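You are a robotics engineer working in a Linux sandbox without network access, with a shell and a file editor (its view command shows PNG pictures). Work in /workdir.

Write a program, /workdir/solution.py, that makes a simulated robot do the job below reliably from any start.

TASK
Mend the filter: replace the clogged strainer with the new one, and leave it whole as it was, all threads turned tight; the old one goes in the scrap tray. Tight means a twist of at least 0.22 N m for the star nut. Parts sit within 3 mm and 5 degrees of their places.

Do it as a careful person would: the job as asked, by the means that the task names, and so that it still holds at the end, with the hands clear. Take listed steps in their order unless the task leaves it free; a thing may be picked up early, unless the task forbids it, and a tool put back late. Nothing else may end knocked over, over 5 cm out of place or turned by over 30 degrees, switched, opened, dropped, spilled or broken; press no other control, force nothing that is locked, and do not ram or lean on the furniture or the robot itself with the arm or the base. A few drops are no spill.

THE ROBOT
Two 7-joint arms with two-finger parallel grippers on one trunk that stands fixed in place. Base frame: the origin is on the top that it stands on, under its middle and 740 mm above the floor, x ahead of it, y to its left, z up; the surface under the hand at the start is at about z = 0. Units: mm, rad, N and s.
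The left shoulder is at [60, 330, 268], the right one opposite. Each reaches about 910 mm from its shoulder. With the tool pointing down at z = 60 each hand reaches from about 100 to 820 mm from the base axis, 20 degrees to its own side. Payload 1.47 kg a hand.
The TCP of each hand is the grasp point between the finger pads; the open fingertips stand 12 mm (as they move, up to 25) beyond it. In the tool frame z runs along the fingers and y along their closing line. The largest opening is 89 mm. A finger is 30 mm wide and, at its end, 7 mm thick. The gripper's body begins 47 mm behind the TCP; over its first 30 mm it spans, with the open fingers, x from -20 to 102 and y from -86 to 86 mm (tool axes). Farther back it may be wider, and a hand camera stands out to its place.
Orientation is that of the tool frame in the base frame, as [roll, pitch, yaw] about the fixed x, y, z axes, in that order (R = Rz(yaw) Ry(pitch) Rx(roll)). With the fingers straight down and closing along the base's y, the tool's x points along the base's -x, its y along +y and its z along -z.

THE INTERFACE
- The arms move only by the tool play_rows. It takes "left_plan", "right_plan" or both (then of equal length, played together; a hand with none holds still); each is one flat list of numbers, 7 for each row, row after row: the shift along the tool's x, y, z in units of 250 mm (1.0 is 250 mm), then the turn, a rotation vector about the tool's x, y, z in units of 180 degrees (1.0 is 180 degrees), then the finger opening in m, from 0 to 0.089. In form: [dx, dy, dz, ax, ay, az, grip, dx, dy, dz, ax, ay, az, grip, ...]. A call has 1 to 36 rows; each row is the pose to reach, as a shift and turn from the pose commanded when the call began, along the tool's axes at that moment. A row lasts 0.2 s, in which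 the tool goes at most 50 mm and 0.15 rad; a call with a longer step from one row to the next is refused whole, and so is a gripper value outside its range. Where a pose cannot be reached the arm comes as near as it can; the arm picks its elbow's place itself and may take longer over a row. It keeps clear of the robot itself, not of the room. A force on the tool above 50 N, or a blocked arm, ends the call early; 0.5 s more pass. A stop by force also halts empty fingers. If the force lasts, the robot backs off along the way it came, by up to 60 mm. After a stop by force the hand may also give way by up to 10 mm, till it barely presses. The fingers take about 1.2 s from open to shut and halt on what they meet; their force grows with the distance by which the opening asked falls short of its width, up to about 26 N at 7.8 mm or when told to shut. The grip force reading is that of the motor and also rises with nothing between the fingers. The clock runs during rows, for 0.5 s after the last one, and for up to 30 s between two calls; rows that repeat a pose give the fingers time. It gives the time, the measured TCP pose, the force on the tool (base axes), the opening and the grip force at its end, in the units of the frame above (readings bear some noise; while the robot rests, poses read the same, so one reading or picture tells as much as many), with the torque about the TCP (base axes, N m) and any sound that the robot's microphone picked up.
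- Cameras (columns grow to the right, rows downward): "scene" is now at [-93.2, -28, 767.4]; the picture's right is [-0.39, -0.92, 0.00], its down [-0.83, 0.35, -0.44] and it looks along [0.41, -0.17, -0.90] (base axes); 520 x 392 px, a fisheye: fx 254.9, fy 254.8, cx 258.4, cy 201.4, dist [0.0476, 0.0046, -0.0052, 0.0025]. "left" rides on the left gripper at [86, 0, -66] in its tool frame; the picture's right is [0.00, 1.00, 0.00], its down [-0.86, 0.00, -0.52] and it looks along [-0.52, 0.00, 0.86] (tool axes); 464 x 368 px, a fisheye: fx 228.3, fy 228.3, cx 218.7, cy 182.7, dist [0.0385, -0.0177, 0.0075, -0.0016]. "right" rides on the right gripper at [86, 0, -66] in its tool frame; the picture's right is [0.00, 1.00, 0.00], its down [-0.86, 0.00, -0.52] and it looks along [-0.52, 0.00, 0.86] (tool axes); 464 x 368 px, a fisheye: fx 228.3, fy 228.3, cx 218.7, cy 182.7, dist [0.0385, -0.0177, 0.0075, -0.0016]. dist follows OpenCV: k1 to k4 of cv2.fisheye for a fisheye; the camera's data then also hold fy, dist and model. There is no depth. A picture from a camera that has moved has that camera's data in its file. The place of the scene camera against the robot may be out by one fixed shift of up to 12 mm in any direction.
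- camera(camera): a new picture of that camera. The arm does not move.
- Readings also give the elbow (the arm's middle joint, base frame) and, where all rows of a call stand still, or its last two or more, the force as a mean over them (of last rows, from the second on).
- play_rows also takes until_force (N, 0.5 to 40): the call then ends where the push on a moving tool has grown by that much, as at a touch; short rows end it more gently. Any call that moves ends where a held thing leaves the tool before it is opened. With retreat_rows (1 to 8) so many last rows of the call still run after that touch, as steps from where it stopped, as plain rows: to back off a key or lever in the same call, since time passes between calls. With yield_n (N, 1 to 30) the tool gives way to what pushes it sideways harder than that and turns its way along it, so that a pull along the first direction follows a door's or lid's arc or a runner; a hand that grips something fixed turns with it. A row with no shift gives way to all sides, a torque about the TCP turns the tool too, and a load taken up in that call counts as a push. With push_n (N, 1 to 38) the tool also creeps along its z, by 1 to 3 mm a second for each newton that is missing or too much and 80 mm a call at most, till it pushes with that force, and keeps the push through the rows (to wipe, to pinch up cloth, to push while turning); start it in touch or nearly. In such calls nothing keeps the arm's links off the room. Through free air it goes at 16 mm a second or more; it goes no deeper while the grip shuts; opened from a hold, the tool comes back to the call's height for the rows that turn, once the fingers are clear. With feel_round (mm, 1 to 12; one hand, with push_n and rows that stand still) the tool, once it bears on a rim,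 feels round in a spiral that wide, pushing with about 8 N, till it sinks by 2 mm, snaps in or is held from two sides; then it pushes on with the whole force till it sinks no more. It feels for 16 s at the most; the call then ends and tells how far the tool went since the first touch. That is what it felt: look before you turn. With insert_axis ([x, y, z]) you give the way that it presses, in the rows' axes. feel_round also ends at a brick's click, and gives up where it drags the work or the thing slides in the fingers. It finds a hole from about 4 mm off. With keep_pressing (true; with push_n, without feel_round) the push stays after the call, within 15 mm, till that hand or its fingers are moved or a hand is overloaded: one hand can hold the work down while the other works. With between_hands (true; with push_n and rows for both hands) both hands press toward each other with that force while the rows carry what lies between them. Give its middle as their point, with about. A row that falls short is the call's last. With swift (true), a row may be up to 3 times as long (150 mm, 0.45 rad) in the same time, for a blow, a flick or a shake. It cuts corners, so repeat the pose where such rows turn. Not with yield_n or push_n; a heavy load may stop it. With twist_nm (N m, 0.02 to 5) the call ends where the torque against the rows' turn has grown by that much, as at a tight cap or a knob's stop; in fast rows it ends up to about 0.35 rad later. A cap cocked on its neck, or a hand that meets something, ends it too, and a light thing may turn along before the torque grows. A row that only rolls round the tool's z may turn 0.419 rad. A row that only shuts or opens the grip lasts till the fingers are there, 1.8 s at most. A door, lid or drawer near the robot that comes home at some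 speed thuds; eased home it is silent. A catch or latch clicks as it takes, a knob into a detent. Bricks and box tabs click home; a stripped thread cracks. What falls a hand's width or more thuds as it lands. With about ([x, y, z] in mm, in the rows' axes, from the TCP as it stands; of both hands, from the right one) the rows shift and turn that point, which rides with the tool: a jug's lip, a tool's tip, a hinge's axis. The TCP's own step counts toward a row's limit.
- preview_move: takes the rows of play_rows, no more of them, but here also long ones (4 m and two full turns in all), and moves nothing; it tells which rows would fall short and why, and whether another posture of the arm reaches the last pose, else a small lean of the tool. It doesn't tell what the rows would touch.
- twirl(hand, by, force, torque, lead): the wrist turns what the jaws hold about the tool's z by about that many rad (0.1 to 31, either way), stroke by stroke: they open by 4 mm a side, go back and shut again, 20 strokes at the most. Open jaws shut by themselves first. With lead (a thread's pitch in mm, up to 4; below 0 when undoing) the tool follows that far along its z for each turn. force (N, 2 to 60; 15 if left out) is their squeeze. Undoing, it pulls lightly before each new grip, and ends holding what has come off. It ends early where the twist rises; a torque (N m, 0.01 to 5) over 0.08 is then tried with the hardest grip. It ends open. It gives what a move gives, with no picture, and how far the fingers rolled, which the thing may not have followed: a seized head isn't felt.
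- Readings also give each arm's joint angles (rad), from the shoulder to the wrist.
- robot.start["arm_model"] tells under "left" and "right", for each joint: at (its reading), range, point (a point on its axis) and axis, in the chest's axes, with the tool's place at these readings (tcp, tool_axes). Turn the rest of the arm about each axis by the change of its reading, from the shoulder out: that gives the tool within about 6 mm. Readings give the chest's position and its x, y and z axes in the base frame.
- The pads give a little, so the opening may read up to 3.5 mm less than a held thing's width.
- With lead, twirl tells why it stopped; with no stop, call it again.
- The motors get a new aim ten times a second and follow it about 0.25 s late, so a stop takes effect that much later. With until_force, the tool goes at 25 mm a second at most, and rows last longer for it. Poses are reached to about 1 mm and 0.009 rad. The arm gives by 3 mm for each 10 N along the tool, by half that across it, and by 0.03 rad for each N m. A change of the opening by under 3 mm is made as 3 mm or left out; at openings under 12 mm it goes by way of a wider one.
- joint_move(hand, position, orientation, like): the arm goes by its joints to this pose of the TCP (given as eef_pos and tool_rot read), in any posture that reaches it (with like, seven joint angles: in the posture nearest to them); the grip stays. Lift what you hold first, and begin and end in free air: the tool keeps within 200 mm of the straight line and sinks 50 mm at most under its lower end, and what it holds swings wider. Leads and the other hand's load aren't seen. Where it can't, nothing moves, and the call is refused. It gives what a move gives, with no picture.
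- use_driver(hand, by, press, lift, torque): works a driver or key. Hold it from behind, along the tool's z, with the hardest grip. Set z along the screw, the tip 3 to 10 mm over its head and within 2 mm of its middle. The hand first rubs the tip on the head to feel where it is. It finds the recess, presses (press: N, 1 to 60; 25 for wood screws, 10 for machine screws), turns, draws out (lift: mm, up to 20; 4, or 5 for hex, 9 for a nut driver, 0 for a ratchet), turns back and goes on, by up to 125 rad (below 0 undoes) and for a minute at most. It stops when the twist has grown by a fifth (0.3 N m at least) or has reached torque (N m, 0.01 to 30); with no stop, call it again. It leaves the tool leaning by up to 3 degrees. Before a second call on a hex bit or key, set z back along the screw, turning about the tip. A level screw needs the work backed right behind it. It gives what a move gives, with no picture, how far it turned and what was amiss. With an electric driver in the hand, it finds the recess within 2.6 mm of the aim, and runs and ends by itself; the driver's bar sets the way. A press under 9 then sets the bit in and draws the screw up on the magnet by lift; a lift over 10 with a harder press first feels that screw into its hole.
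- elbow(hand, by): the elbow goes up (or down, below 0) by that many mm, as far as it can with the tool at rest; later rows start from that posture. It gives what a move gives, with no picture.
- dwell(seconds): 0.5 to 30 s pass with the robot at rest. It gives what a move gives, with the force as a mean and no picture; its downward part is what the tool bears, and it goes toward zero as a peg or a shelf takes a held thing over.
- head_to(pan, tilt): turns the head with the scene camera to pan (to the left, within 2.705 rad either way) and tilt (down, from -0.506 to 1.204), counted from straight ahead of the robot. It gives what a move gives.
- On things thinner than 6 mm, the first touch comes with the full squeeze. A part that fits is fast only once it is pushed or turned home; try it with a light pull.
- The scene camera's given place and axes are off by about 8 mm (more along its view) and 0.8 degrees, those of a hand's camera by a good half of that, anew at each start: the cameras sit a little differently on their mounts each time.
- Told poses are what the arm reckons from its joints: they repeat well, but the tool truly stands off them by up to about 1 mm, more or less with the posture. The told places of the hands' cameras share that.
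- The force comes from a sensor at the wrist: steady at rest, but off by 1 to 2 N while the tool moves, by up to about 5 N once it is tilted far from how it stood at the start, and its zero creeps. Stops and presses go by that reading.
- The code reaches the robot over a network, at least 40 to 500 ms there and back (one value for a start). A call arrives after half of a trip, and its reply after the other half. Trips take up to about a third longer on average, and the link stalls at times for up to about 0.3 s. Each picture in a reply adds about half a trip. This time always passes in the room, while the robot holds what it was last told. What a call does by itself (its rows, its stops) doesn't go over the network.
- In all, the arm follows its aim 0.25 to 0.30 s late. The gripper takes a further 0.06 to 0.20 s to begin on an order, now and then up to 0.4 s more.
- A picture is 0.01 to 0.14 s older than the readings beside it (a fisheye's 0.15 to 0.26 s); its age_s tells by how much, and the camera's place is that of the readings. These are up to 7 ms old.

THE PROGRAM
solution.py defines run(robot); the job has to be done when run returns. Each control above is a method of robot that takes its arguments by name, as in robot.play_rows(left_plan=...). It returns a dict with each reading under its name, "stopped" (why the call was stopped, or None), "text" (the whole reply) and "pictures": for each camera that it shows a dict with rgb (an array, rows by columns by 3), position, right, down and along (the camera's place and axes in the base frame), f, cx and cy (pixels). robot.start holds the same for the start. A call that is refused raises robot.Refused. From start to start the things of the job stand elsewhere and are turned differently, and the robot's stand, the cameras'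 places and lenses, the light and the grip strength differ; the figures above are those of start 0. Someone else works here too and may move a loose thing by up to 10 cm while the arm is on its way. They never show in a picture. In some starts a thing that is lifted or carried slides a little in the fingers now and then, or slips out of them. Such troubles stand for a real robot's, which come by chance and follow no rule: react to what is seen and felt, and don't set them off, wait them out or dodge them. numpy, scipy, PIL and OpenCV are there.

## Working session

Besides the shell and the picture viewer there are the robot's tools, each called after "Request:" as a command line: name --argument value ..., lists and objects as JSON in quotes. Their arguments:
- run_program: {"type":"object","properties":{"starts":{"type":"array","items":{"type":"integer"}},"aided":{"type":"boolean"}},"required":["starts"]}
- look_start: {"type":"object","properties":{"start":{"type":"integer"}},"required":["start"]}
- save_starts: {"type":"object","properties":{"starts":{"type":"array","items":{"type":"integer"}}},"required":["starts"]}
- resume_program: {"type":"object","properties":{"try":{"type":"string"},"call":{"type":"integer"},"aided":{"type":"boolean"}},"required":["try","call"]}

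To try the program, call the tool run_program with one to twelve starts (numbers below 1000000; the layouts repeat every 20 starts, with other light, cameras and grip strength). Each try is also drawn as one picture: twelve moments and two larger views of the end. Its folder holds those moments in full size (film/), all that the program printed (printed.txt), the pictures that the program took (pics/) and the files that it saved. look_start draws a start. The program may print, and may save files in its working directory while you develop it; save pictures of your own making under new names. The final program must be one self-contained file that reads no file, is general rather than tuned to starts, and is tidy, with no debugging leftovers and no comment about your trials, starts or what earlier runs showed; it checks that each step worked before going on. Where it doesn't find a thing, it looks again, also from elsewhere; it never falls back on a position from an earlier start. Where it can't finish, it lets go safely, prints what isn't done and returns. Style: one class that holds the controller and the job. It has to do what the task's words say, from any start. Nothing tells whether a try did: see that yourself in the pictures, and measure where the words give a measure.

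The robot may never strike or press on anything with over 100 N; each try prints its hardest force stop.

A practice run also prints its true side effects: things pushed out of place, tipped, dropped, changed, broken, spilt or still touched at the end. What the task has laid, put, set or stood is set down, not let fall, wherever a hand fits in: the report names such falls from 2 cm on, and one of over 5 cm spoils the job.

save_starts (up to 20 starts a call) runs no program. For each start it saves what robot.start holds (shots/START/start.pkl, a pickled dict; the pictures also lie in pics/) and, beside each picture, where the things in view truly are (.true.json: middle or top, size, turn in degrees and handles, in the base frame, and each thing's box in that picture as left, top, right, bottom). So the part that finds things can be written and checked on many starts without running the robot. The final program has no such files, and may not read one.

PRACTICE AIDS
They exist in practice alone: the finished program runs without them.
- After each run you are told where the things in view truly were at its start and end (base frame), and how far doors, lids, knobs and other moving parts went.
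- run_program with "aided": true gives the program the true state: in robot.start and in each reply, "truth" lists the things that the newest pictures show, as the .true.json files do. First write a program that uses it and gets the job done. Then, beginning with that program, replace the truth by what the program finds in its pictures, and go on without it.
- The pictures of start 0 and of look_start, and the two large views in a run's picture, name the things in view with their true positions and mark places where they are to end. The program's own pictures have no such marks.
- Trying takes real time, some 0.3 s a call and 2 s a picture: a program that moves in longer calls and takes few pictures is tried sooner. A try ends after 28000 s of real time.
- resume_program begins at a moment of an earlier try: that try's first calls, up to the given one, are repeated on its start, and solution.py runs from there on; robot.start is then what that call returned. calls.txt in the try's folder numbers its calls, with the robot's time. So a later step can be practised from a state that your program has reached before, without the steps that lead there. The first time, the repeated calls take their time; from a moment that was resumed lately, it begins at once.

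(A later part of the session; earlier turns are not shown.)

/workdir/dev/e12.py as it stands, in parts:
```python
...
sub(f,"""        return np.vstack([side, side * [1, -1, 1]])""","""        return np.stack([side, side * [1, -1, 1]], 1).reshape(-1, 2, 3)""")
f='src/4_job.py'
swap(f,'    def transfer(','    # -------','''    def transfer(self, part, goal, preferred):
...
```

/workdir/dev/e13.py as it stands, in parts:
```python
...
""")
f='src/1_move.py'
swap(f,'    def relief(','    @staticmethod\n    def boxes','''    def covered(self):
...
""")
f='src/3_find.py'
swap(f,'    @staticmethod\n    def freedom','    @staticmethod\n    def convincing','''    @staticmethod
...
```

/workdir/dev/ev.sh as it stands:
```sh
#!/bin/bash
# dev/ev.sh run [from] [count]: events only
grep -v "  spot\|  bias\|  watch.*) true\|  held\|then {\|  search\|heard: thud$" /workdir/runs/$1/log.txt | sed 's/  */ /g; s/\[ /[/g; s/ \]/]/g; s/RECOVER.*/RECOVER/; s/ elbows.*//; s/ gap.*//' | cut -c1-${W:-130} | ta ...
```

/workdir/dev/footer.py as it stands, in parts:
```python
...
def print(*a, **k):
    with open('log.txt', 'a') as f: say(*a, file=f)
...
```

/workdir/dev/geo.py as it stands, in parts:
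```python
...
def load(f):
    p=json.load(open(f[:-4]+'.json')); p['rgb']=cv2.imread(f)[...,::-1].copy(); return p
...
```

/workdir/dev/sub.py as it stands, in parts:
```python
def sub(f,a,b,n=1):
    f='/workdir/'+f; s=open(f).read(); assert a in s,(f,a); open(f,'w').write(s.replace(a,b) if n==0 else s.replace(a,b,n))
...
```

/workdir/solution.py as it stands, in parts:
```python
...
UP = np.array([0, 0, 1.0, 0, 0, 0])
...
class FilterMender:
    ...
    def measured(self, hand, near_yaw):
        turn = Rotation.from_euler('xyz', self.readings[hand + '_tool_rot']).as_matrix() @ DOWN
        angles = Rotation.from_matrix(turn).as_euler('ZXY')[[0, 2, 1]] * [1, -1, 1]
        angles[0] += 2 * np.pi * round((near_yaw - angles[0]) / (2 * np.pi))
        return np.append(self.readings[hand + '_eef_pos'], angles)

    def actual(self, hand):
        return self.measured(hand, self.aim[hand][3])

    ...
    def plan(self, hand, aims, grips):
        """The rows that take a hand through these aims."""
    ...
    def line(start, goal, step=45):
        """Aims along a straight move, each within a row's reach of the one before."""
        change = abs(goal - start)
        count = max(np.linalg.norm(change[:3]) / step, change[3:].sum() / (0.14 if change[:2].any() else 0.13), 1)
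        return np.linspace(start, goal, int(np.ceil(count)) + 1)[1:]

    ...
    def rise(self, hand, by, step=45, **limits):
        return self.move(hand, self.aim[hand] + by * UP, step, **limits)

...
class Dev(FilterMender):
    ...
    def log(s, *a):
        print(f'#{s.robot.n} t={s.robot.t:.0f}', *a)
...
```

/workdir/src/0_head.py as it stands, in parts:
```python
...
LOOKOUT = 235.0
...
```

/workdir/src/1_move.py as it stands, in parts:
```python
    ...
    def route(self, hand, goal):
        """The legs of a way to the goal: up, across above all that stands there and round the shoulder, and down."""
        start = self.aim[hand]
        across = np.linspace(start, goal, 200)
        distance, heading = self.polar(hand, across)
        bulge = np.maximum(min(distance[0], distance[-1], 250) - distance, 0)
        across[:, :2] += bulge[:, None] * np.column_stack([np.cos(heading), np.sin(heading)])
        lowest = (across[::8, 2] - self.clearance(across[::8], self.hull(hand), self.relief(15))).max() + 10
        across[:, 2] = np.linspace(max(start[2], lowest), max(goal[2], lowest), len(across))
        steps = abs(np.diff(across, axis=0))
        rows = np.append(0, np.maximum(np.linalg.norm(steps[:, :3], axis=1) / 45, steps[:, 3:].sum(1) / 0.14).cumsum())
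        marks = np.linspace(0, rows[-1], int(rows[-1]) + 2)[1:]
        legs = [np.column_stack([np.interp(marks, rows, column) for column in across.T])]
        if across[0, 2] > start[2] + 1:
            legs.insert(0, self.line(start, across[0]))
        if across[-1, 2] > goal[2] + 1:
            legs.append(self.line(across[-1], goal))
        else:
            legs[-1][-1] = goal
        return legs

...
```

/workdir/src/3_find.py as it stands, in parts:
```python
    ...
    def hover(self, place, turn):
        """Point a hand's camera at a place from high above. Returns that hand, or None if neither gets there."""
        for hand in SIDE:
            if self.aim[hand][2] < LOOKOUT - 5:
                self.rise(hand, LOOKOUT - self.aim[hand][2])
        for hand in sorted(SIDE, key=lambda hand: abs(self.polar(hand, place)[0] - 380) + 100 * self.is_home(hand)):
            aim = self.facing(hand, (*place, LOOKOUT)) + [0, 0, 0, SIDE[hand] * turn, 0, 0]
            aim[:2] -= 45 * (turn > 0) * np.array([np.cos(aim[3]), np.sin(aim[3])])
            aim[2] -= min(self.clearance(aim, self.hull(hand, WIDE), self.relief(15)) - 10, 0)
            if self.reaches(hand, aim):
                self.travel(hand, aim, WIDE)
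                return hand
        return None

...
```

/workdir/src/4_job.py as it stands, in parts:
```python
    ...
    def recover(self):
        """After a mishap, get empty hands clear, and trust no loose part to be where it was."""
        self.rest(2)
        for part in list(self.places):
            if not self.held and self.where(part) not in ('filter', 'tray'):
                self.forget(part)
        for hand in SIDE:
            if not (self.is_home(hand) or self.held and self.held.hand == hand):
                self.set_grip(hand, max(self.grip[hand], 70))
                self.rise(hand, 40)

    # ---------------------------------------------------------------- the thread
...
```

```bash
cd /workdir && cat src/2_see.py; cat dev/build.sh; ls dev; cat dev/footer.py 2>/dev/null | head -150
```

```text
    # ---------------------------------------------------------------- pictures

    def view(self, picture, camera):
        """A picture with its camera's geometry and maps of its colours, taken relative to the green bench."""
        rgb = cv2.GaussianBlur(picture['rgb'].astype(np.float32), (0, 0), 0.6)
        log = np.log(rgb + 12)
        green, warm, light = log[..., 1] - (log[..., 0] + log[..., 2]) / 2, log[..., 0] - log[..., 2], log.mean(2)
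        bench = green > min(0.12, np.percentile(green, 90))
        green, warm, light = (c - np.median(c[bench]) for c in (green, warm, light))
        ramp = self.ramp
        red = ramp(warm / 2 - green, 0.26, 0.36) * ramp(warm / 2 + green, 0.1, 0)
        plain = ramp(abs(warm - 0.05), 0.4, 0.25) * (1 - red)
        grey = ramp(green, -0.06, -0.14) * plain
        colours = {'bench': plain - grey, 'ground': plain - grey + red, 'red': red, 'grey': grey, 'light': light,
                   'dark': grey * ramp(light, 0, -0.5), 'blue': ramp(warm, -0.25, -0.55),
                   'brass': ramp(warm, 0.25, 0.6) * ramp(green, -0.4, -0.28)}
        gx, gy = (cv2.Sobel(log, cv2.CV_32F, *order, scale=0.125) for order in ((1, 0), (0, 1)))
        xx, xy, yy = (cv2.GaussianBlur(g.sum(2), (0, 0), 1.0) for g in (gx * gx, gx * gy, gy * gy))
        view = Record(camera=camera, picture=picture, rgb=rgb, colours=colours,
                      tool=self.tool(self.actual(camera)) if camera in SIDE else None,
                      grain=np.dstack([xx - yy, 2 * xy]) / (xx + yy + 0.003)[..., None],
                      middle=np.array([picture['cx'], picture['cy']]), focal=np.array([picture['f'], picture['fy']]),
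                      lens=list(picture['dist'])[::-1] + [1])
        return self.mounted(view, self.mount[camera])

    @staticmethod
    def mounted(view, mount):
        """The view with its camera shifted and turned by the error of its mount."""
        axes = np.array([view.picture[key] for key in ('right', 'down', 'along')], float)
        view.centre = np.array(view.picture['position'], float) + mount[:3] @ axes
        view.axes = Rotation.from_rotvec(mount[3:]).as_matrix() @ axes
        return view

    @staticmethod
    def ramp(value, zero, one):
        return np.clip((value - zero) / (one - zero), 0, 1)

    @staticmethod
    def project(view, points):
        q = (points - view.centre) @ view.axes.T
        radius = np.hypot(q[..., 0], q[..., 1]) + 1e-9
        angle = np.minimum(np.arctan2(radius, q[..., 2]), 1.6)
        return view.middle + view.focal * q[..., :2] * (angle * np.polyval(view.lens, angle ** 2) / radius)[..., None]

    @staticmethod
    def sample(image, pixels):
        """The image at these pixels, and zero outside it."""
        flat = pixels.reshape(-1, 2).astype(np.float32)
        padded = np.resize(flat, (len(flat) // 1024 + 1, 1024, 2))
        values = cv2.remap(image, padded, None, cv2.INTER_LINEAR).reshape((-1,) + image.shape[2:])
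        return values[:len(flat)].reshape(pixels.shape[:-1] + image.shape[2:])

    @staticmethod
    def ring(radius, level, count=12):
        angle = np.arange(count) * 2 * np.pi / count
        return np.stack([radius * np.cos(angle), radius * np.sin(angle), np.full(count, float(level))], 1)

    @staticmethod
    def pose(place, turn=(0, 0, 0)):
        """Poses from places and rotation vectors, one or many of either."""
        place, turn = np.broadcast_arrays(np.asarray(place, float), np.asarray(turn, float))
        pose = np.tile(np.eye(4), place.shape[:-1] + (1, 1))
        pose[..., :3, :3] = Rotation.from_rotvec(turn.reshape(-1, 3).copy()).as_matrix().reshape(place.shape + (3,))
        pose[..., :3, 3] = place
        return pose

    @staticmethod
    def carry(pose, points):
        return points @ np.swapaxes(pose[..., :3, :3], -1, -2) + pose[..., None, :3, 3]

    @staticmethod
    def grid(*axes):
        return np.stack(np.meshgrid(*axes, indexing='ij'), -1).reshape(-1, len(axes)).astype(float)

    def outline(self, view, part, poses, stride=1):
        """Points of a part's rims and walls at each pose, with their pixels, normals, colour changes and visibility."""
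        shape = PARTS[part]
        eye = np.einsum('ni,nij->nj', view.centre - poses[:, :3, 3], poses[:, :3, :3])
        pieces = []
        for radius, level, lobes, face, side, cue in shape.rims:
            angle = np.linspace(0, 2 * np.pi, 48 if radius > 12 else 20, endpoint=False)[::stride]
            points, ahead = (np.stack([np.cos(a), np.sin(a), 0 * a], 1) * (radius + lobes * np.cos(6 * a))[:, None]
                             + [0, 0, level] for a in (angle, angle + 0.01))
            outward = np.cross(ahead - points, [0, 0, 1])
            outward /= np.linalg.norm(outward, axis=1, keepdims=True)
            sight = eye[:, None] - points
            sight /= np.linalg.norm(sight, axis=2, keepdims=True)
            seen = (face * sight[..., 2] > 0.2) | (side & ((outward * sight).sum(2) > 0.12))
            pieces.append((points, ahead, outward, np.tile(cue, (len(angle), 1)), seen[..., None]))
        for way in (1, -1) if shape.wall else ():
            radius, top, bottom = shape.wall
            distance = np.hypot(eye[:, 0], eye[:, 1]) + 1e-9
            angle = np.arctan2(eye[:, 1], eye[:, 0]) + way * np.arccos(np.minimum(radius / distance, 1))
            outward = np.stack([np.cos(angle), np.sin(angle), 0 * angle], 1)[:, None]
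            points = radius * outward + np.linspace(top, bottom, 10)[::stride, None] * [0, 0, 1]
            pieces.append((points, points + [0, 0, 0.2], outward, ANY, (distance > 2 * radius)[:, None, None]))
        points, ahead, outward, cues, seen = (
            np.concatenate(column, 1) for column in zip(*(np.broadcast_arrays(*piece) for piece in pieces)))
        pixels, tangent = (self.project(view, self.carry(poses, p)) for p in (points, ahead))
        normals = (tangent - pixels)[..., ::-1] * [1, -1]
        normals /= np.hypot(normals[..., :1], normals[..., 1:]) + 1e-9
        return points, pixels, normals, outward, cues, seen[..., 0]

    @staticmethod
    def stance(pose):
        return int(np.sign(pose[2, 2])) if abs(pose[2, 2]) > 0.7 else LYING

    def colour_match(self, view, shape, poses):
        """How well the colours suit each of these poses, which all rest the same way. A lying one has its x up."""
        stance, total = self.stance(poses[0]), 0
        for colour, weight, radius, level in shape.marks[stance]:
            points = self.ring(radius, level)
            if stance == LYING:
                points = points[[3, 9] if radius > shape.radius else [-1, 0, 1]]
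            total += weight * self.sample(view.colours[colour], self.project(view, self.carry(poses, points))).mean(-1)
        return total

    def edge_match(self, view, part, poses, blur=0):
        """How well the picture's edges run along the outline at each pose."""
        _, pixels, normals, *_, seen = self.outline(view, part, poses, 2)
        grain = self.sample(cv2.GaussianBlur(view.grain, (0, 0), blur) if blur else view.grain, pixels)
        nx, ny = normals[..., 0], normals[..., 1]
        agreement = grain[..., 0] * (nx * nx - ny * ny) + grain[..., 1] * 2 * nx * ny
        return (agreement * seen).sum(1) / np.maximum(seen.sum(1), 1)

    def nearest_edges(self, view, part, pose, reach):
        """The visible outline points, and how far along its normal and how strong the edge near each one is."""
        *columns, seen = self.outline(view, part, pose[None])
        points, pixels, normals, outward, cues = (column[seen] for column in columns)
        beyond = self.project(view, self.carry(pose, points + outward)) - pixels
        normals *= np.sign((normals * beyond).sum(1, keepdims=True))
        steps = np.arange(-reach - 1, reach + 1.1, 0.5)
        line = pixels[:, None] + normals[:, None] * steps[:, None]
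        profile = sum(self.sample(view.rgb, line + k * normals[:, None, ::-1] * [1, -1]) for k in (-1, 0, 1)) / 3
        slope = (profile[:, 2:] - profile[:, :-2]) / (profile.mean((1, 2), keepdims=True) + 20)
        strength = np.where(cues.any(1)[:, None], (slope * cues[:, None]).sum(2), np.linalg.norm(slope, axis=2))
        before, here, after = strength[:, :-2], strength[:, 1:-1], strength[:, 2:]
        peaks = here * (here >= before) * (here > after) * np.exp(-0.5 * (steps[2:-2] / reach) ** 2)
        best = np.arange(len(points)), peaks.argmax(1)
        shift = 0.25 * (after - before)[best] / np.maximum((2 * here - before - after)[best], 1e-6)
        offsets = steps[2:-2][best[1]] + np.clip(shift, -0.25, 0.25)
        return Record(points=points, pixels=pixels, normals=normals, offsets=offsets,
                      weights=self.ramp(peaks[best], 0.015, 0.07))

    def fit(self, views, part, start, freedom, frame):
        """Refine a pose on the pictures' edges. freedom: how far it may shift and tilt along frame's axes."""
        freedom = np.append(freedom, 0.5)

        def moved(change):
            change = change * freedom
            pose = start.copy()
            pose[:3, :3] = (Rotation.from_rotvec(frame[:, :2] @ change[3:5]).as_matrix() @ start[:3, :3]
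                            @ Rotation.from_rotvec([0, 0, change[5] * (part == 'nut')]).as_matrix())
            pose[:3, 3] += frame @ change[:3]
            return pose

        def misses(change):
            return np.concatenate([
                ((self.project(view, self.carry(moved(change), edge.points)) - edge.pixels) * edge.normals).sum(1)
                - edge.offsets for view, edge in zip(views, edges)])

        change = np.zeros(6)
        for reach in (4, 3, 2, 2, 1.5):
            edges = [self.nearest_edges(view, part, moved(change), reach) for view in views]
            miss, weights, step = misses(change), np.concatenate([edge.weights for edge in edges]), np.zeros(6)
            slopes = np.stack([misses(change + 1e-3 * unit) - miss for unit in np.eye(6)], 1) / 1e-3
            for _ in range(5):
                weighted = slopes.T * weights / (1 + ((miss + slopes @ step) / (0.3 * reach)) ** 2)
                step = -np.linalg.solve(weighted @ slopes + np.eye(6), weighted @ miss + change)
            change += step
        return self.judged(views, part, moved(change))

    def judged(self, views, part, pose):
        """A pose with the share of its outline that is seen and its colour match; of several views, the second best."""
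        fits = []
        for view in views:
            edges = self.nearest_edges(view, part, pose, 2.5)
            share = (edges.weights * (abs(edges.offsets) < 1)).sum() / max(len(edges.weights), 1)
            colour = self.colour_match(view, PARTS[part], pose[None])[0]
            fits.append(Record(pose=pose, share=share, colour=colour, score=share + 0.5 * min(colour, 0.8)))
        return sorted(fits, key=lambda fit: fit.score)[-2:][0]

    def best_pose(self, view, part, poses, freedom, frame=None, starts=3):
        """The best fit near any of the poses."""
        colour = self.colour_match(view, PARTS[part], poses)
        keep = np.argsort(-colour)[:1500 if part != 'nut' else 300]
        poses, colour = poses[keep], colour[keep]
        if part == 'nut':
            spins = self.pose(0, np.outer(np.arange(-2, 3), [0, 0, np.pi / 15]))
            poses, colour = (poses[:, None] @ spins).reshape(-1, 4, 4), np.repeat(colour, len(spins))
        fits = [self.fit([view], part, start, freedom, start[:3, :3] if frame is None else frame)
                for start in self.apart(poses, 0.5 * colour + self.edge_match(view, part, poses), 4, starts)]
        return max(fits, key=lambda fit: fit.score)

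    @staticmethod
    def apart(poses, scores, distance, count=3):
        """The best few poses that lie at a distance from each other."""
        best = []
        for _ in range(count):
            best.append(poses[scores.argmax()])
            scores = scores - 10 * (np.linalg.norm(poses[:, :3, 3] - best[-1][:3, 3], axis=1) < distance)
        return best

#!/bin/bash
# dev/build.sh [final|N] [state.pkl]: join the sources into solution.py, with the development footer unless "final"
cd /workdir
cat src/[0-9]_*.py > solution.py
if [ "$1" != final ]; then python3 - "${1:-1}" "$2" >> solution.py <<'P'
import sys,zlib,base64
s=open('dev/footer.py').read().replace('VERBOSE = 1\n',f'VERBOSE = {sys.argv[1]}\n')
if sys.argv[2]: s=s.replace("STATE = ''","STATE = %r"%base64.b64encode(zlib.compress(open(sys.argv[2],'rb').read())).decode())
print(s,end='')
P
fi
python3 -m py_compile solution.py && wc -l solution.py
base.py
base2.py
build.sh
cal0.npy
data.py
e1.py
e10.py
e11.py
e12.py
e13.py
e2.py
e3.py
e4.py
e5.py
e6.py
e7.py
e8.py
e9.py
ev.sh
feat.py
footer.py
geo.py
lg.sh
mont.py
sub.py
sum.sh
t1.py
t10.py
t11.py
t12.py
t13.py
t14.py
t15.py
t16.py
t17.py
t18.py
t19.py
t2.py
t20.py
t21.py
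t22.py
t23.py
t24.py
t25.py
t26.py
t27.py
t28.py
t29.py
t3.py
t30.py
t31.py
t32.py
t4.py
t5.py
t6.py
t7.py
t8.py
t9.py
tscene.py
tsee.py
x1.py
x2.py
x3.py
x4.py
x5.py
x6.py
zoom.py


# ======== development only
import traceback, time, pickle
TRUE = {'nut': 'star nut', 'dome': 'filter dome', 'new': 'strainer', 'old': 'clogged strainer'}
np.set_printoptions(precision=2, suppress=True, linewidth=200)


class Spy:
    def __init__(s, robot):
        s.r = robot; s.start = robot.start; s.Refused = robot.Refused; s.n = 0; s.low = 330; s.truth = robot.start.get('truth'); s.t = 0
    def __getattr__(s, name):
        def call(**kw):
            s.n += 1
            if s.n > CAP: raise KeyError('cap')
            r = getattr(s.r, name)(**kw)
            if r.get('truth'): s.truth = r['truth']
            s.t = r.get('t', s.t)
            for h in SIDE:
                e = r.get(h + '_elbow')
                if e is not None and e[2] < s.low: s.low = e[2] - 20; print(f'   #{s.n} LOW ELBOW', h, e, r[h + '_eef_pos'])
            if name == 'preview_move' and 'fall short' in r['text'] and VERBOSE > 1: print('      preview', r['text'][:130])
            extra = r['text'].split('head pan')[-1].split('\n')[1:] if name != 'preview_move' else []
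            extra = [e for e in extra if e.strip() and not e.startswith(('truth', 'left_', 'right_', 'chest'))] if name != 'camera' else []
            extra = [e for e in extra if e != r.get('stopped')]
            why = (r.get('stopped') or '')
            usual = 'as much as was asked' in why
            if extra or (why and (VERBOSE > 1 or not usual)):
                print(f'   #{s.n} t={s.t} stopped:', why[:50 if usual else 200], '|', ' / '.join(extra)[:200])
            return r
        return call


VERBOSE = 1
CAP = 1300
say = print
def print(*a, **k):
    with open('log.txt', 'a') as f: say(*a, file=f)
STATE = ''


def tilt_of(pose):
    return round(float(np.degrees(np.arccos(np.clip(pose[2, 2], -1, 1)))), 1)


class Dev(FilterMender):
    def true(s, part):
        for t in s.robot.truth or []:
            if t['name'] == TRUE.get(part, part): return '(%d %d %d t%d y%d)' % (*t['centre'], t['tilt'], t['yaw'])
    def log(s, *a):
        print(f'#{s.robot.n} t={s.robot.t:.0f}', *a)
    def mid(s, part, pose):
        return s.carry(pose, np.array([[0, 0, -PARTS[part].height / 2]]))[0]
    def look(s, camera):
        v = super().look(camera)
        s.shots.append(dict(n=s.robot.n, camera=camera, truth=s.robot.truth, mount=s.mount[camera].copy(), held=s.held and dict(vars(s.held)),
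                            tool=None if camera == 'scene' else s.tool(s.actual(camera)), places=dict(s.places), axis=dict(s.axis), tray=s.tray and dict(vars(s.tray))))
        return v
    def best_pose(s, view, part, *a, **k):
        f = super().best_pose(view, part, *a, **k); s.fits.append((round(float(f.share), 2), round(float(f.colour), 2))); return f
    def took(s):
        f, s.fits = s.fits, []; return f
    def calibrate(s, hand, top):
        v = super().calibrate(hand, top); s.log('calibrate', hand, 'from', top, len(v), 'mount', s.mount[hand] * [1, 1, 1, 1e3, 1e3, 1e3], 'axis', s.axis.get(hand), s.took()); return v
    def survey(s):
        super().survey(); s.log('survey tray', s.tray.middle, 'new', s.last_seen.get('new'), s.true('new'), s.true('nut'))
        cv2.imwrite('relief.png', s.relief(0)[::-1, ::-1].clip(0, 255).astype(np.uint8)); return True
    def watch(s, hand, part):
        near = s.places[part]; ok = super().watch(hand, part); fits = s.took(); p = s.places.get(part); s.shots[-1].update(part=part, found=p, near=near)
        s.log('  watch', part, hand[0], *([None] if p is None else (s.mid(part, p), tilt_of(p))), max(fits), 'true', s.true(part)); return ok
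    def spot(s, views, part):
        f = super().spot(views, part); s.took(); s.shots[-1].update(part=part, spot=True, bare=np.packbits(s.bare))
        s.log('  spot', part, views[-1].camera[0], s.aim[views[-1].camera][:4].round(1), [(s.mid(part, x.pose).round().tolist(), round(tilt_of(x.pose)), round(float(x.share), 2)) for x in f[:2]], 'true', s.true(part)); return f
    def borne_out(s, views, part, poses):
        f = super().borne_out(views, part, poses)
        if f: s.log('  FOUND', part, s.mid(part, f.pose).round(1), tilt_of(f.pose), round(float(f.share), 2), round(float(f.colour), 2), 'true', s.true(part))
        return f
    def start_thread(s, hand, feel):
        r = super().start_thread(hand, feel); s.log('  thread', feel, r, s.true('nut')); return r
    def choose(s, *a, **k):
        r = super().choose(*a, **k); s.log('  choose', *r, 'elbows', s.readings['left_elbow'], s.readings['right_elbow']); return r
    def show_held(s, tag):
        h = s.held; p = s.tool(s.actual(h.hand)) @ h.pose
        s.log('  ' + tag, h.part, h.pose[:3, 3], np.degrees(h.pose[:2, 2]), 'mid', s.mid(h.part, p), 'true', s.true(h.part), 'gap', s.readings[h.hand + '_finger_gap'], s.readings[h.hand + '_grasp_force'], 'F', s.force(h.hand), s.took())
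    def take_hold(s, *a):
        super().take_hold(*a); s.show_held('hold'); s.log('    bias', s.held.bias * [1, 1, 1, 57, 57, 57])
    def look_at_held(s):
        v = super().look_at_held(); s.show_held('held'); return v
    def persist(s, step, *a):
        s.stage += step.__name__ != 'survey'
        if s.stage < s.skip: return
        s.log('STEP', step.__name__, *a)
        if s.stage: s.snap()
        return super().persist(step, *a)
    def snap(s):
        pickle.dump({k: v for k, v in vars(s).items() if k not in ('robot', 'shots', 'fits', 'readings', 'skip', 'rng', 'dropped')}, open(f'state_{s.robot.n}.pkl', 'wb'))
    def regrip(s, hand, *a):
        if VERBOSE > 1: s.log('    regrip', s.actual(hand), s.force(hand), s.readings[hand + '_torque'], s.true('nut'))
        return super().regrip(hand, *a)
    def unscrew(s, hand):
        super().unscrew(hand); s.log('  unscrewed', s.true('nut'))
    def turn(s, hand, *a, **k):
        r = super().turn(hand, *a, **k); s.turns.append([*s.readings[hand + '_torque'], s.actual(hand)[3], *[t['yaw'] for t in s.robot.truth or [] if t['name'] == 'star nut']]); return r
    def wring(s, hand):
        s.turns = []; a = s.true('nut'); t = super().wring(hand); s.log('  wring %.3f' % t, len(s.turns), a, s.true('nut'), s.readings[hand + '_grasp_force'])
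        pickle.dump(s.turns, open(f'wring_{s.robot.n}.pkl', 'wb')); return t
    def drag_out(s, part, *a):
        s.log('  DRAG', part, s.true(part), s.true('leaflet')); super().drag_out(part, *a); s.log('  dragged', s.true(part), s.true('leaflet'))
    def hand_over(s):
        s.log('  HAND OVER'); super().hand_over(); s.show_held('handed')
    def search(s, part, p):
        if any(t['centre'][2] < -100 for t in s.robot.truth or [] if t['name'] in TRUE.values()): raise KeyError('on the floor')
        s.log('  search', part, p); r = super().search(part, p); s.searches = getattr(s, 'searches', 0) + 1
        if s.searches > 40: raise KeyError('searches')
        return r
    def recover(s, *a):
        s.log('RECOVER', {p: s.true(p) for p in PARTS}); r = super().recover(*a); s.log('   then', {p: s.true(p) for p in PARTS}); return r


def run(robot):
    job = Dev(Spy(robot)); job.fits = []; job.shots = []; job.turns = []; job.stage = job.skip = 0
    if STATE:
        vars(job).update(pickle.loads(__import__('zlib').decompress(__import__('base64').b64decode(STATE)))); job.skip, job.stage = job.stage, 0
        job.bare, job.fixtures = (np.concatenate([a] + [a[-1:]] * (len(MAP_X) - len(a))) for a in (job.bare, job.fixtures))
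        for h in SIDE:
            if abs(job.actual(h) - job.aim[h]).max() > 3: job.aim[h] = job.actual(h); job.grip[h] = job.readings[h + '_finger_gap']
    try:
        job.trial() if hasattr(job, 'trial') else job.mend()
    except Exception:
        print(traceback.format_exc()); say(traceback.format_exc()[-200:])
    job.log('END', {p: job.true(p) for p in PARTS})
    pickle.dump(job.shots, open('shots.pkl', 'wb'))
```

```bash
cd /workdir && cat dev/x6.py | head -40; cat dev/sub.py; cat dev/sum.sh; python3 - <<'E'
import pickle
s=pickle.load(open('runs/037_start124/state_186.pkl','rb'))
print({k:v for k,v in s.items() if k in('aim','grip','places','last_seen','stage','axis')})
E
```

```text
def trial(s):
    s.aim['left'] = s.measured('left', 3.0); s.log(s.aim['left'], s.readings['left_joint angles'], s.readings['left_elbow'])
    try: s.withdraw('left')
    except InterruptedError as e: s.log(e)
    s.log(s.home('left'), s.actual('left'), s.readings['text'])
    s.rest(1); s.log(s.actual('left'), s.readings['left_joint angles'])
    s.move('left', s.home('left')); s.log(s.actual('left'), s.readings['left_joint angles'])
Dev.trial = trial
def sub(f,a,b,n=1):
    f='/workdir/'+f; s=open(f).read(); assert a in s,(f,a); open(f,'w').write(s.replace(a,b) if n==0 else s.replace(a,b,n))
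def swap(f,a,b,new):
    f='/workdir/'+f; s=open(f).read(); i=s.index(a); j=s.index(b,i); open(f,'w').write(s[:i]+new+s[j:])
#!/bin/bash
for d in /workdir/runs/$1_start*; do echo -n "${d##*start}: "; grep -h "wring\|Trying\|Gave\|mended\|not clear\|HAND OVER\|DRAG\|thread\|None *(\|Error\|crack" $d/log.txt | sed 's/  */ /g; s/#[0-9]* t=[0-9]* //; s/ None//g; s/Trying again: the //; s/ out of the fingers//; s/ true//' | cut -c1-110 | tr '\n' '|'; echo; done
{'aim': {'left': array([ 2.99450000e+02,  4.49850000e+02,  3.39760000e+02,  8.64831122e-01,
        0.00000000e+00, -1.67779608e-03]), 'right': array([ 2.99880000e+02, -4.49940000e+02,  3.40000000e+02, -8.64832556e-01,
       -9.00001141e-04,  4.77793927e-04])}, 'grip': {'left': np.float64(89.0), 'right': np.float64(89.0)}, 'axis': {'left': array([289.73081448,  49.44779087]), 'right': array([289.79495144,  48.86897383])}, 'places': {'new': array([[-9.99999957e-01,  8.27568015e-08, -2.93055619e-04,
         1.50438537e+02],
       [ 3.79762176e-08, -9.99999915e-01, -4.11979852e-04,
         2.23708578e+02],
       [-2.93055628e-04, -4.11979846e-04,  9.99999872e-01,
         7.19914084e+01],
       [ 0.00000000e+00,  0.00000000e+00,  0.00000000e+00,
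         1.00000000e+00]]), 'nut': array([[-9.93460988e-01, -1.14172090e-01, -8.48119536e-06,
         1.40079977e+02],
       [ 1.14172089e-01, -9.93460987e-01,  4.68723321e-05,
         9.11959604e+00],
       [-1.37772488e-05,  4.55975175e-05,  9.99999999e-01,
         1.80260145e+01],
       [ 0.00000000e+00,  0.00000000e+00,  0.00000000e+00,
         1.00000000e+00]]), 'dome': array([[ 7.18414154e-01, -6.95615614e-01,  1.45489692e-04,
         3.59754472e+02],
       [ 6.95615562e-01,  7.18414161e-01,  2.88457948e-04,
        -1.11012448e+02],
       [-3.05177708e-04, -1.06027379e-04,  9.99999948e-01,
         8.99284061e+01],
       [ 0.00000000e+00,  0.00000000e+00,  0.00000000e+00,
         1.00000000e+00]]), 'old': array([[ 9.51729148e-01,  3.06938504e-01, -6.18662509e-04,
         3.20171809e+02],
       [-3.06938581e-01,  9.51729324e-01, -3.05261653e-05,
        -3.05307249e+02],
       [ 5.79429596e-04,  2.18944034e-04,  9.99999808e-01,
         7.58899533e+01],
       [ 0.00000000e+00,  0.00000000e+00,  0.00000000e+00,
         1.00000000e+00]])}, 'last_seen': {'new': array([148., 226.]), 'nut': array([139.8371299 ,   9.84162847]), 'dome': array([ 359.74526099, -110.82220188]), 'old': array([ 321.09129243, -306.13505683])}, 'stage': 4}
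```

View /workdir/runs/037_start124/film.png

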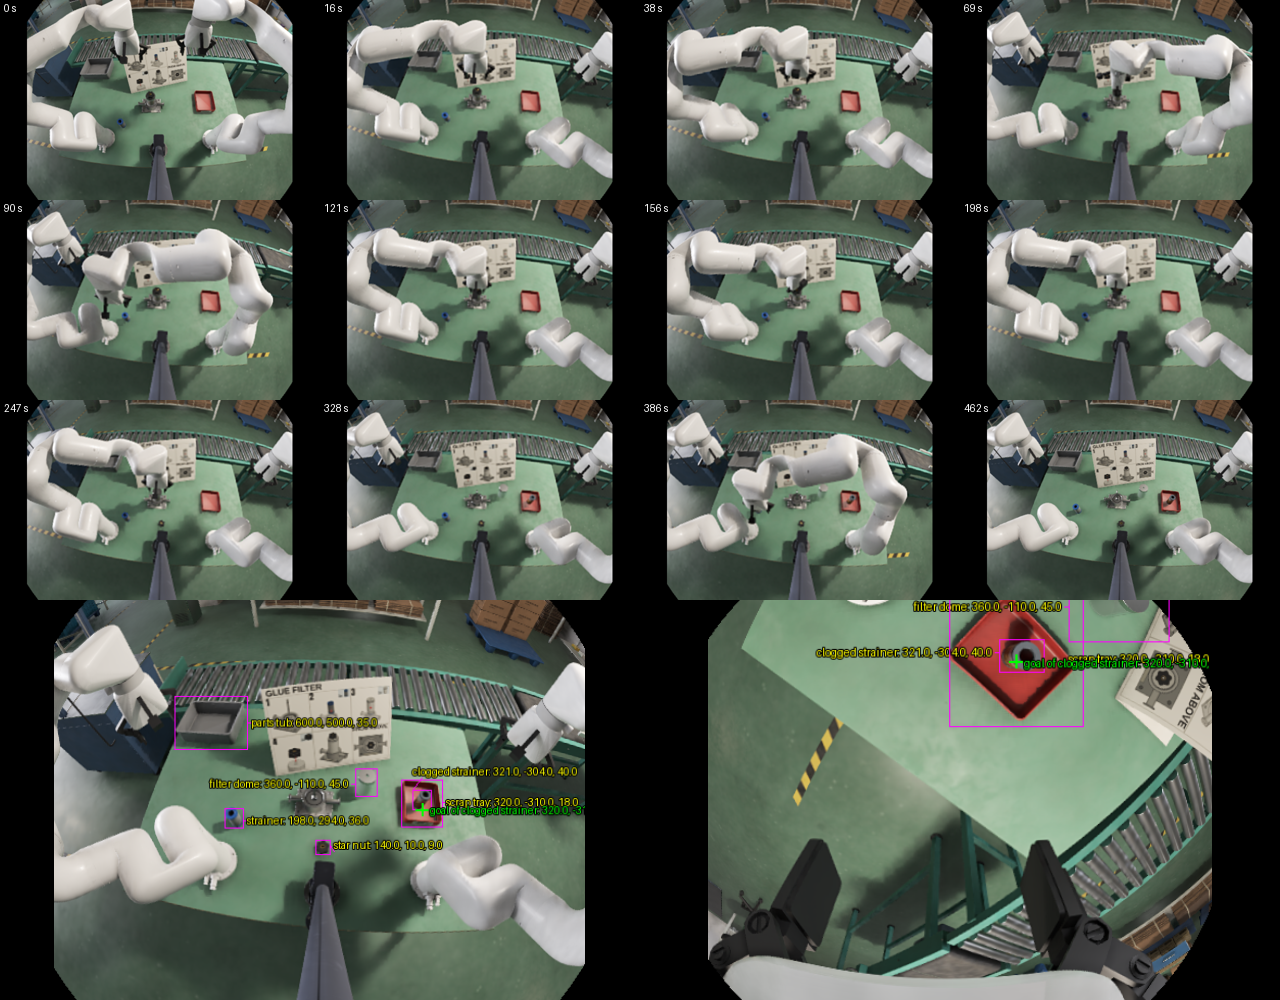

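```bash
cd /workdir && cat > dev/x7.py <<'E'


def trial(s):
    s.aim['right'] = s.measured('right', 0.0); s.log(s.aim['right'], s.readings['right_joint angles'], s.readings['right_elbow'])
    for by in (20, 40, 60, 83):
        s.log(by, s.robot.preview_move(**s.plan('right', s.line(s.aim['right'], s.aim['right'] + by * UP), 56))['text'][:400])
    s.log(s.rise('right', 83, until_force=15), s.actual('right'), s.aim['right'], s.readings['text'][-500:])
Dev.trial = trial
E
dev/build.sh 2 runs/037_start124/state_186.pkl && cat dev/x7.py >> solution.py
```

```text
1459 solution.py
```

Request:
resume_program --try "037_start124" --call 203

```text
start 124: the program ran to its end; ended at 349 s after 5 calls; force stops 0; side effects: none; picture: runs/038_start124/film.png
truly, at the start (base frame, mm): strainer middle [151.0, 225.0, 36.0], turned 145.0 degrees; filter dome middle [290.0, 50.0, 85.0], turned -90.0 degrees; star nut middle [290.0, 50.0, 139.0], turned -90.0 degrees; clogged strainer middle [290.0, 50.0, 76.0], turned -90.0 degrees; scrap top [320.0, -310.0, 4.0], turned -90.0 degrees; leaflet middle [532.0, 19.0, 133.0], turned -74.0 degrees; scrap tray middle [320.0, -310.0, 18.0], turned -90.0 degrees
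truly, at the end (base frame, mm): strainer middle [198.0, 294.0, 36.0], turned 145.0 degrees; filter dome middle [360.0, -110.0, 45.0], turned -90.0 degrees; star nut middle [140.0, 10.0, 9.0], turned 113.0 degrees; clogged strainer middle [321.0, -304.0, 40.0], turned -108.0 degrees; scrap top [320.0, -310.0, 4.0], turned -90.0 degrees; leaflet middle [532.0, 19.0, 133.0], turned -74.0 degrees; parts tub middle [600.0, 500.0, 35.0], turned -3.0 degrees
```

```bash
cd /workdir && cat runs/038_start124/log.txt | cut -c1-700
```

```text
#0 t=0 [150.8  223.9  151.2    0.01   0.     0.  ] [1.044, 0.407, 0.421, 1.773, -0.195, 1.002, -1.607] [121.9, -181.1, 517.9]
      preview right hand would fall short: row 1 (row 1: the arm would meet the other arm; short by 7.0 mm and 0.0 rad; no clear posture reaches
#1 t=0 20 right hand would fall short: row 1 (row 1: the arm would meet the other arm; short by 7.0 mm and 0.0 rad; no clear posture reaches the last pose from here; it does with the tool turned by [0.0, 0.262, 0.0] rad about the base axes)
      preview right hand would fall short: row 1 (row 1: the arm would meet the other arm; short by 27.0 mm and 0.0 rad; no clear posture reache
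#2 t=0 40 right hand would fall short: row 1 (row 1: the arm would meet the other arm; short by 27.0 mm and 0.0 rad; no clear posture reaches the last pose from here; it does with the tool turned by [0.0, 0.262, 0.0] rad about the base axes)
      preview right hand would fall short: row 1, 2 (row 1: the arm would meet the other arm; short by 17.0 mm and 0.0 rad; another posture of t
#3 t=0 60 right hand would fall short: row 1, 2 (row 1: the arm would meet the other arm; short by 17.0 mm and 0.0 rad; another posture of the arm reaches the last pose)
      preview right hand would fall short: row 1, 2 (row 1: the arm would meet the other arm; short by 29.0 mm and 0.0 rad; another posture of t
#4 t=0 83 right hand would fall short: row 1, 2 (row 1: the arm would meet the other arm; short by 29.0 mm and 0.0 rad; another posture of the arm reaches the last pose)
#5 t=349 False [150.9 223.7 164.    0.    0.    0. ] [150.8  223.9  164.     0.01   0.     0.  ] [0.0, -0.07, -0.01]
right_finger_gap: 56.1
right_grasp_force: 0.0
right_joint angles: [1.038, 0.391, 0.426, 1.758, -0.187, 1.033, -1.613]
right_elbow: [120.1, -185.0, 521.0]
right hand out of reach, approached as far as the arm can: row 1 (row 1: the arm would meet the other arm; short by 29.0 mm and 0.0 rad)
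right joints allow a turn about the tool's z of: [0.0, -0.349]
chest position: [0.1, 0.0, 268.0]
chest axes: [[1.0, 0.0, 0.0], [0.0, 1.0, 0.0], [0.0, 0.0, 1.0]]
head pan, tilt: [0.098, 1.1]
#5 t=349 END {'nut': None, 'dome': None, 'new': None, 'old': None}
```

```bash
cd /workdir && python3 - <<'E'
import sys; sys.path.insert(0,'dev')
from sub import *
sub('src/1_move.py','''            legs.insert(0, self.line(start, across[0]))
''','''            legs[0] = np.vstack([self.line(start, across[0]), across[0], across[0], legs[0]])
''')
sub('src/3_find.py','''                self.rise(hand, LOOKOUT - self.aim[hand][2])
''','''                self.rise(hand, LOOKOUT - self.aim[hand][2], until_force=15)
''')
sub('src/4_job.py','''                self.rise(hand, 40)
''','''                self.rise(hand, 40, until_force=15)
''')
E
dev/build.sh 1 && cp runs/037_start124/state_186.pkl my/s124.pkl && dev/build.sh 1 my/s124.pkl && diff -r src old/src_037
```

```text
1459 solution.py
1459 solution.py
diff -r src/1_move.py old/src_037/1_move.py
112c112
<             legs[0] = np.vstack([self.line(start, across[0]), across[0], across[0], legs[0]])
---
>             legs.insert(0, self.line(start, across[0]))
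diff -r src/3_find.py old/src_037/3_find.py
273c273
<                 self.rise(hand, LOOKOUT - self.aim[hand][2], until_force=15)
---
>                 self.rise(hand, LOOKOUT - self.aim[hand][2])
diff -r src/4_job.py old/src_037/4_job.py
286c286
<                 self.rise(hand, 40, until_force=15)
---
>                 self.rise(hand, 40)
```

Request:
resume_program --try "037_start124" --call 186

```text
start 124: the program ran to its end; ended at 652 s after 177 calls; force stops 0; side effects: none; picture: runs/039_start124/film.png
truly, at the start (base frame, mm): strainer middle [151.0, 225.0, 36.0], turned 145.0 degrees; filter dome middle [290.0, 50.0, 85.0], turned -90.0 degrees; star nut middle [290.0, 50.0, 139.0], turned -90.0 degrees; clogged strainer middle [290.0, 50.0, 76.0], turned -90.0 degrees; scrap top [320.0, -310.0, 4.0], turned -90.0 degrees; leaflet middle [532.0, 19.0, 133.0], turned -74.0 degrees; scrap tray middle [320.0, -310.0, 18.0], turned -90.0 degrees
truly, at the end (base frame, mm): strainer middle [290.0, 50.0, 76.0], turned 115.0 degrees; filter dome middle [289.0, 50.0, 85.0], turned -90.0 degrees; star nut middle [290.0, 50.0, 139.0], turned -123.0 degrees; clogged strainer middle [321.0, -304.0, 40.0], turned -108.0 degrees; scrap top [320.0, -310.0, 4.0], turned -90.0 degrees; scrap tray middle [320.0, -310.0, 18.0], turned -90.0 degrees; parts tub middle [600.0, 500.0, 35.0], turned -3.0 degrees
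```

```bash
cd /workdir && cat runs/039_start124/log.txt | cut -c1-200 | head -50; dev/ev.sh 037_start123 4 70
```

```text
#0 t=0 STEP transfer new filter
#10 t=0   choose right [150.44 223.71  71.99   0.     0.     0.  ] elbows [-92.2, 518.0, 442.0] [-112.1, -426.1, 490.9]
#13 t=339   watch new r [150.84 223.56  35.95] 0.0 (0.79, 1.0) true None
#16 t=345   watch new r None (0.0, 0.0) true None
#17 t=347   search new 0.6
#24 t=357   spot new l [150.6 223.7 234.6   0. ] [([198.0, 293.0, 36.0], 0, 0.86)] true None
#31 t=367   spot new l [229.2 261.1 234.4   2.3] [([198.0, 294.0, 36.0], 0, 0.86)] true None
#31 t=367   FOUND new [198.1 293.7  36. ] 0.0 0.87 1.0 true None
#42 t=377   choose right [198.06 293.72  71.98   0.52   0.    -0.  ] elbows [-92.0, 513.9, 446.0] [-111.9, -425.3, 491.0]
#45 t=383   watch new r [198.29 293.6   35.93] 0.0 (0.88, 1.0) true None
#48 t=389   watch new r [198.3  293.61  35.86] 0.0 (0.81, 1.0) true None
#51 t=394   watch new r [198.66 293.66  35.77] 0.0 (0.77, 1.0) true None
#55 t=398   hold new [-0.84 -0.76  0.95] [-0.16 -0.19] mid [198.82 293.24  35.66] true None gap 37.5 26.5 F [-0.51  0.1   0.46] [(0.77, 0.95), (0.78, 0.95)]
#55 t=398     bias [ 0.05 -0.02 -0.21 -0.11  0.08  0.  ]
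#57 t=400   choose right [288.95  49.52 221.95   0.     0.     0.  ] elbows [-92.1, 513.0, 446.1] [139.0, -111.2, 452.9]
#60 t=405   held new [-1.75 -1.46  1.46] [-0.48 -0.49] mid [289.75  48.71 191.54] true None gap 37.5 27.2 F [-0.57  0.2  -0.17] [(0.77, 0.88)]
#65 t=418   held new [-2.61 -1.22  2.64] [-0.51 -0.86] mid [290.84  49.68  74.39] true None gap 37.5 26.6 F [-0.42 -0.19  0.58] [(0.64, 0.59)]
#69 t=423   watch new r [289.95  49.55  75.94] 0.0 (0.7, 0.92) true None
#69 t=423 STEP transfer dome filter
#71 t=428   choose left [ 359.75 -111.01   81.93    0.      0.     -0.  ] elbows [-92.1, 513.0, 446.1] [-113.1, -400.9, 499.9]
#74 t=433   watch dome l [ 359.81 -111.07   44.91] 0.0 (0.93, 0.95) true None
#77 t=438   watch dome l [ 359.89 -110.95   44.92] 0.0 (0.84, 0.9) true None
#80 t=443   watch dome l [ 359.81 -110.76   44.86] 0.0 (0.83, 0.82) true None
#84 t=448   hold dome [ 0.01 -0.47 -8.13] [-0.1   0.18] mid [ 359.99 -111.37   44.83] true None gap 56.1 27.7 F [ 0.05 -0.28  0.19] [(0.8, 0.82), (0.51, 0.21), (0.83, 0.82)]
#84 t=448     bias [ 0.84  0.04 -0.62  0.14 -0.1  -0.  ]
#86 t=450   choose left [289.82  50.23 230.87   0.     0.     0.  ] elbows [106.9, 177.2, 518.9] [-113.1, -400.9, 499.9]
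#89 t=454   held dome [-1.06 -0.36 -8.14] [0.92 0.53] mid [291.56  49.16 199.35] true None gap 56.1 27.7 F [-0.05 -0.02 -1.43] [(0.82, 0.77)]
#95 t=469   held dome [-0.11 -0.72 -8.12] [1.2  1.04] mid [289.86  48.52  84.62] true None gap 56.1 27.4 F [ 0.22 -0.09 -1.21] [(0.7, 0.79)]
#99 t=473   watch dome l [289.02  48.95  84.94] 0.0 (0.83, 0.83) true None
#99 t=473 STEP transfer nut filter
#100 t=473   choose left [140.08   9.12  27.03  -1.05   0.    -0.  ] elbows [78.0, 381.2, 560.9] [-113.1, -400.9, 499.9]
#104 t=480   watch nut l [140.05   9.38   9.02] 0.0 (0.94, 0.62) true None
#107 t=486   watch nut l [140.33   9.22   9.04] 0.0 (0.91, 0.51) true None
#110 t=490   watch nut l [140.34   9.11   9.07] 0.0 (0.82, 0.52) true None
#114 t=494   hold nut [ 0.98 -0.65  9.5 ] [0.06 0.02] mid [139.85   9.03   9.1 ] true None gap 39.6 27.9 F [-0.18 -0.08  0.22] [(0.82, 0.52), (0.25, 0.54), (0.83, 0.53)]
#114 t=494     bias [-0.01 -0.    0.03 -0.02  0.33  0.  ]
#116 t=496   choose left [289.08  50.28 176.5    1.57  -0.     0.  ] elbows [77.8, 302.9, 563.9] [-113.1, -400.9, 499.9]
#119 t=504   held nut [ 0.97  0.69 10.62] [ 1.03 -0.07] mid [288.61  49.75 163.48] true None gap 39.6 27.5 F [ 0.   -0.2  -0.48] [(0.84, 0.56)]
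#124 t=510   held nut [ 0.98  0.68 10.63] [ 1.01 -0.12] mid [289.73  49.31 148.09] true None gap 39.6 28.0 F [ 0.09  0.28 -0.02] [(0.88, 0.57)]
#126 t=515   thread False False None
#129 t=518   held nut [ 0.99  0.04 10.72] [ 1.31 -0.23] mid [289.87  48.74 163.8 ] true None gap 39.6 28.4 F [ 0.03  0.1  -0.38] [(0.77, 0.76)]
#134 t=525   held nut [ 0.99  0.75 10.51] [ 0.97 -0.26] mid [289.53  49.35 148.11] true None gap 39.6 27.6 F [ 0.31  0.27 -0.06] [(0.86, 0.57)]
   #135 t=532.0 stopped: stopped in row 2 (left hand): it sank and bears again, or is held from two sides; the commanded pose is now the measured one | 
#137 t=536   thread True True None
#141 t=540   watch nut l [289.19  49.21 147.01] 0.0 (0.9, 0.63) true None
#141 t=540 STEP tighten
   #163 t=629.4 stopped: stopped in row 5 (left hand): the torque grew by the amount asked; the commanded pose is now the measured one | 
#171 t=640   wring 0.417 7 None None 27.9
#175 t=644   watch nut l [289.66  48.93 139.02] 0.0 (0.84, 0.63) true None
The filter is mended.
#68 t=67 survey tray [319. -156.] new [229. 286.] None None
#68 t=67 STEP transfer nut bench
#83 t=92 FOUND new [227.3 284.8 36.] 0.0 0.67 1.0 true None
#84 t=92 choose left [289.34 199.8 157. 0. 0. -0.]
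#97 t=113 hold nut [-0.03 -0.72 9.81] [0.17 0.26] mid [289.5 199.43 138.99] true None
#117 t=198 unscrewed None
#119 t=199 choose left [240. 50.76 33.81 0. -0. 0.]
#130 t=216 STEP transfer dome bench
#131 t=216 choose left [289.34 199.8 122. 0. 0. -0.]
#145 t=234 hold dome [0.63 -0.33 -8.09] [0.01 0.07] mid [289.61 198.98 84.79] true None
#147 t=240 choose left [140.62 10.38 87.91 0. -0. 0.]
#158 t=254 STEP scrap
#161 t=260 choose right [289.34 199.8 112. 0. 0. -0.]
#174 t=278 hold old [-0.6 -0.63 0.52] [-0.3 -0.16] mid [290.2 197.62 75.69] true None
#176 t=283 choose right [318.39 -155.47 82.51 0. 0.01 0.]
#190 t=301 STEP transfer new filter
#191 t=301 choose left [227.32 284.76 72.01 0.66 0. -0.]
#204 t=318 hold new [-0.03 -0.03 -0.48] [-0.15 -0.08] mid [228.53 286.18 35.88] true None
#206 t=321 choose left [289.31 199.77 220.52 0. 0. 0.]
#328 t=531 choose left [347.25 50.13 67.45 0. 0.28 0.]
#340 t=543 choose left [342.41 49.49 71.94 0. 0. 0.]
#353 t=558 hold new [0.44 -0.4 0.15] [-0.05 0.01] mid [342.54 49.21 35.75] true None
#355 t=560 choose left [289.78 200.2 221.15 0. 0. 0.]
#368 t=580 STEP transfer dome filter
#369 t=580 choose left [140.38 10.22 82. 0. 0. 0.]
#384 t=601 hold dome [-0.05 -0.59 -7.62] [-0.06 -0.08] mid [141.11 8.95 44.92] true None
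#386 t=602 choose left [289.48 200.43 231.38 0. 0. 0.]
#399 t=623 STEP transfer nut filter
#400 t=623 choose left [238.93 49.42 27.02 0. 0. 0.]
#415 t=642 hold nut [0.54 -0.42 8.58] [0.12 -0.03] mid [239.04 48.67 9.12] true None
#417 t=643 choose left [289.09 200.15 175.58 1.57 -0. 0.]
#429 t=659 thread False True None
#433 t=663 STEP tighten
 #436 LOW ELBOW left [-104.9, 85.9, 308.9] [289.2, 200.1, 164.6]
 #455 t=749.2 stopped: stopped in row 5 (left hand): the torque grew by the amount asked; the commanded pose is now the measured o
#460 t=756 wring 0.512 4 None None 27.6
The filter is mended.
#466 t=767 END {'nut': None, 'dome': None, 'new': None, 'old': None}
```

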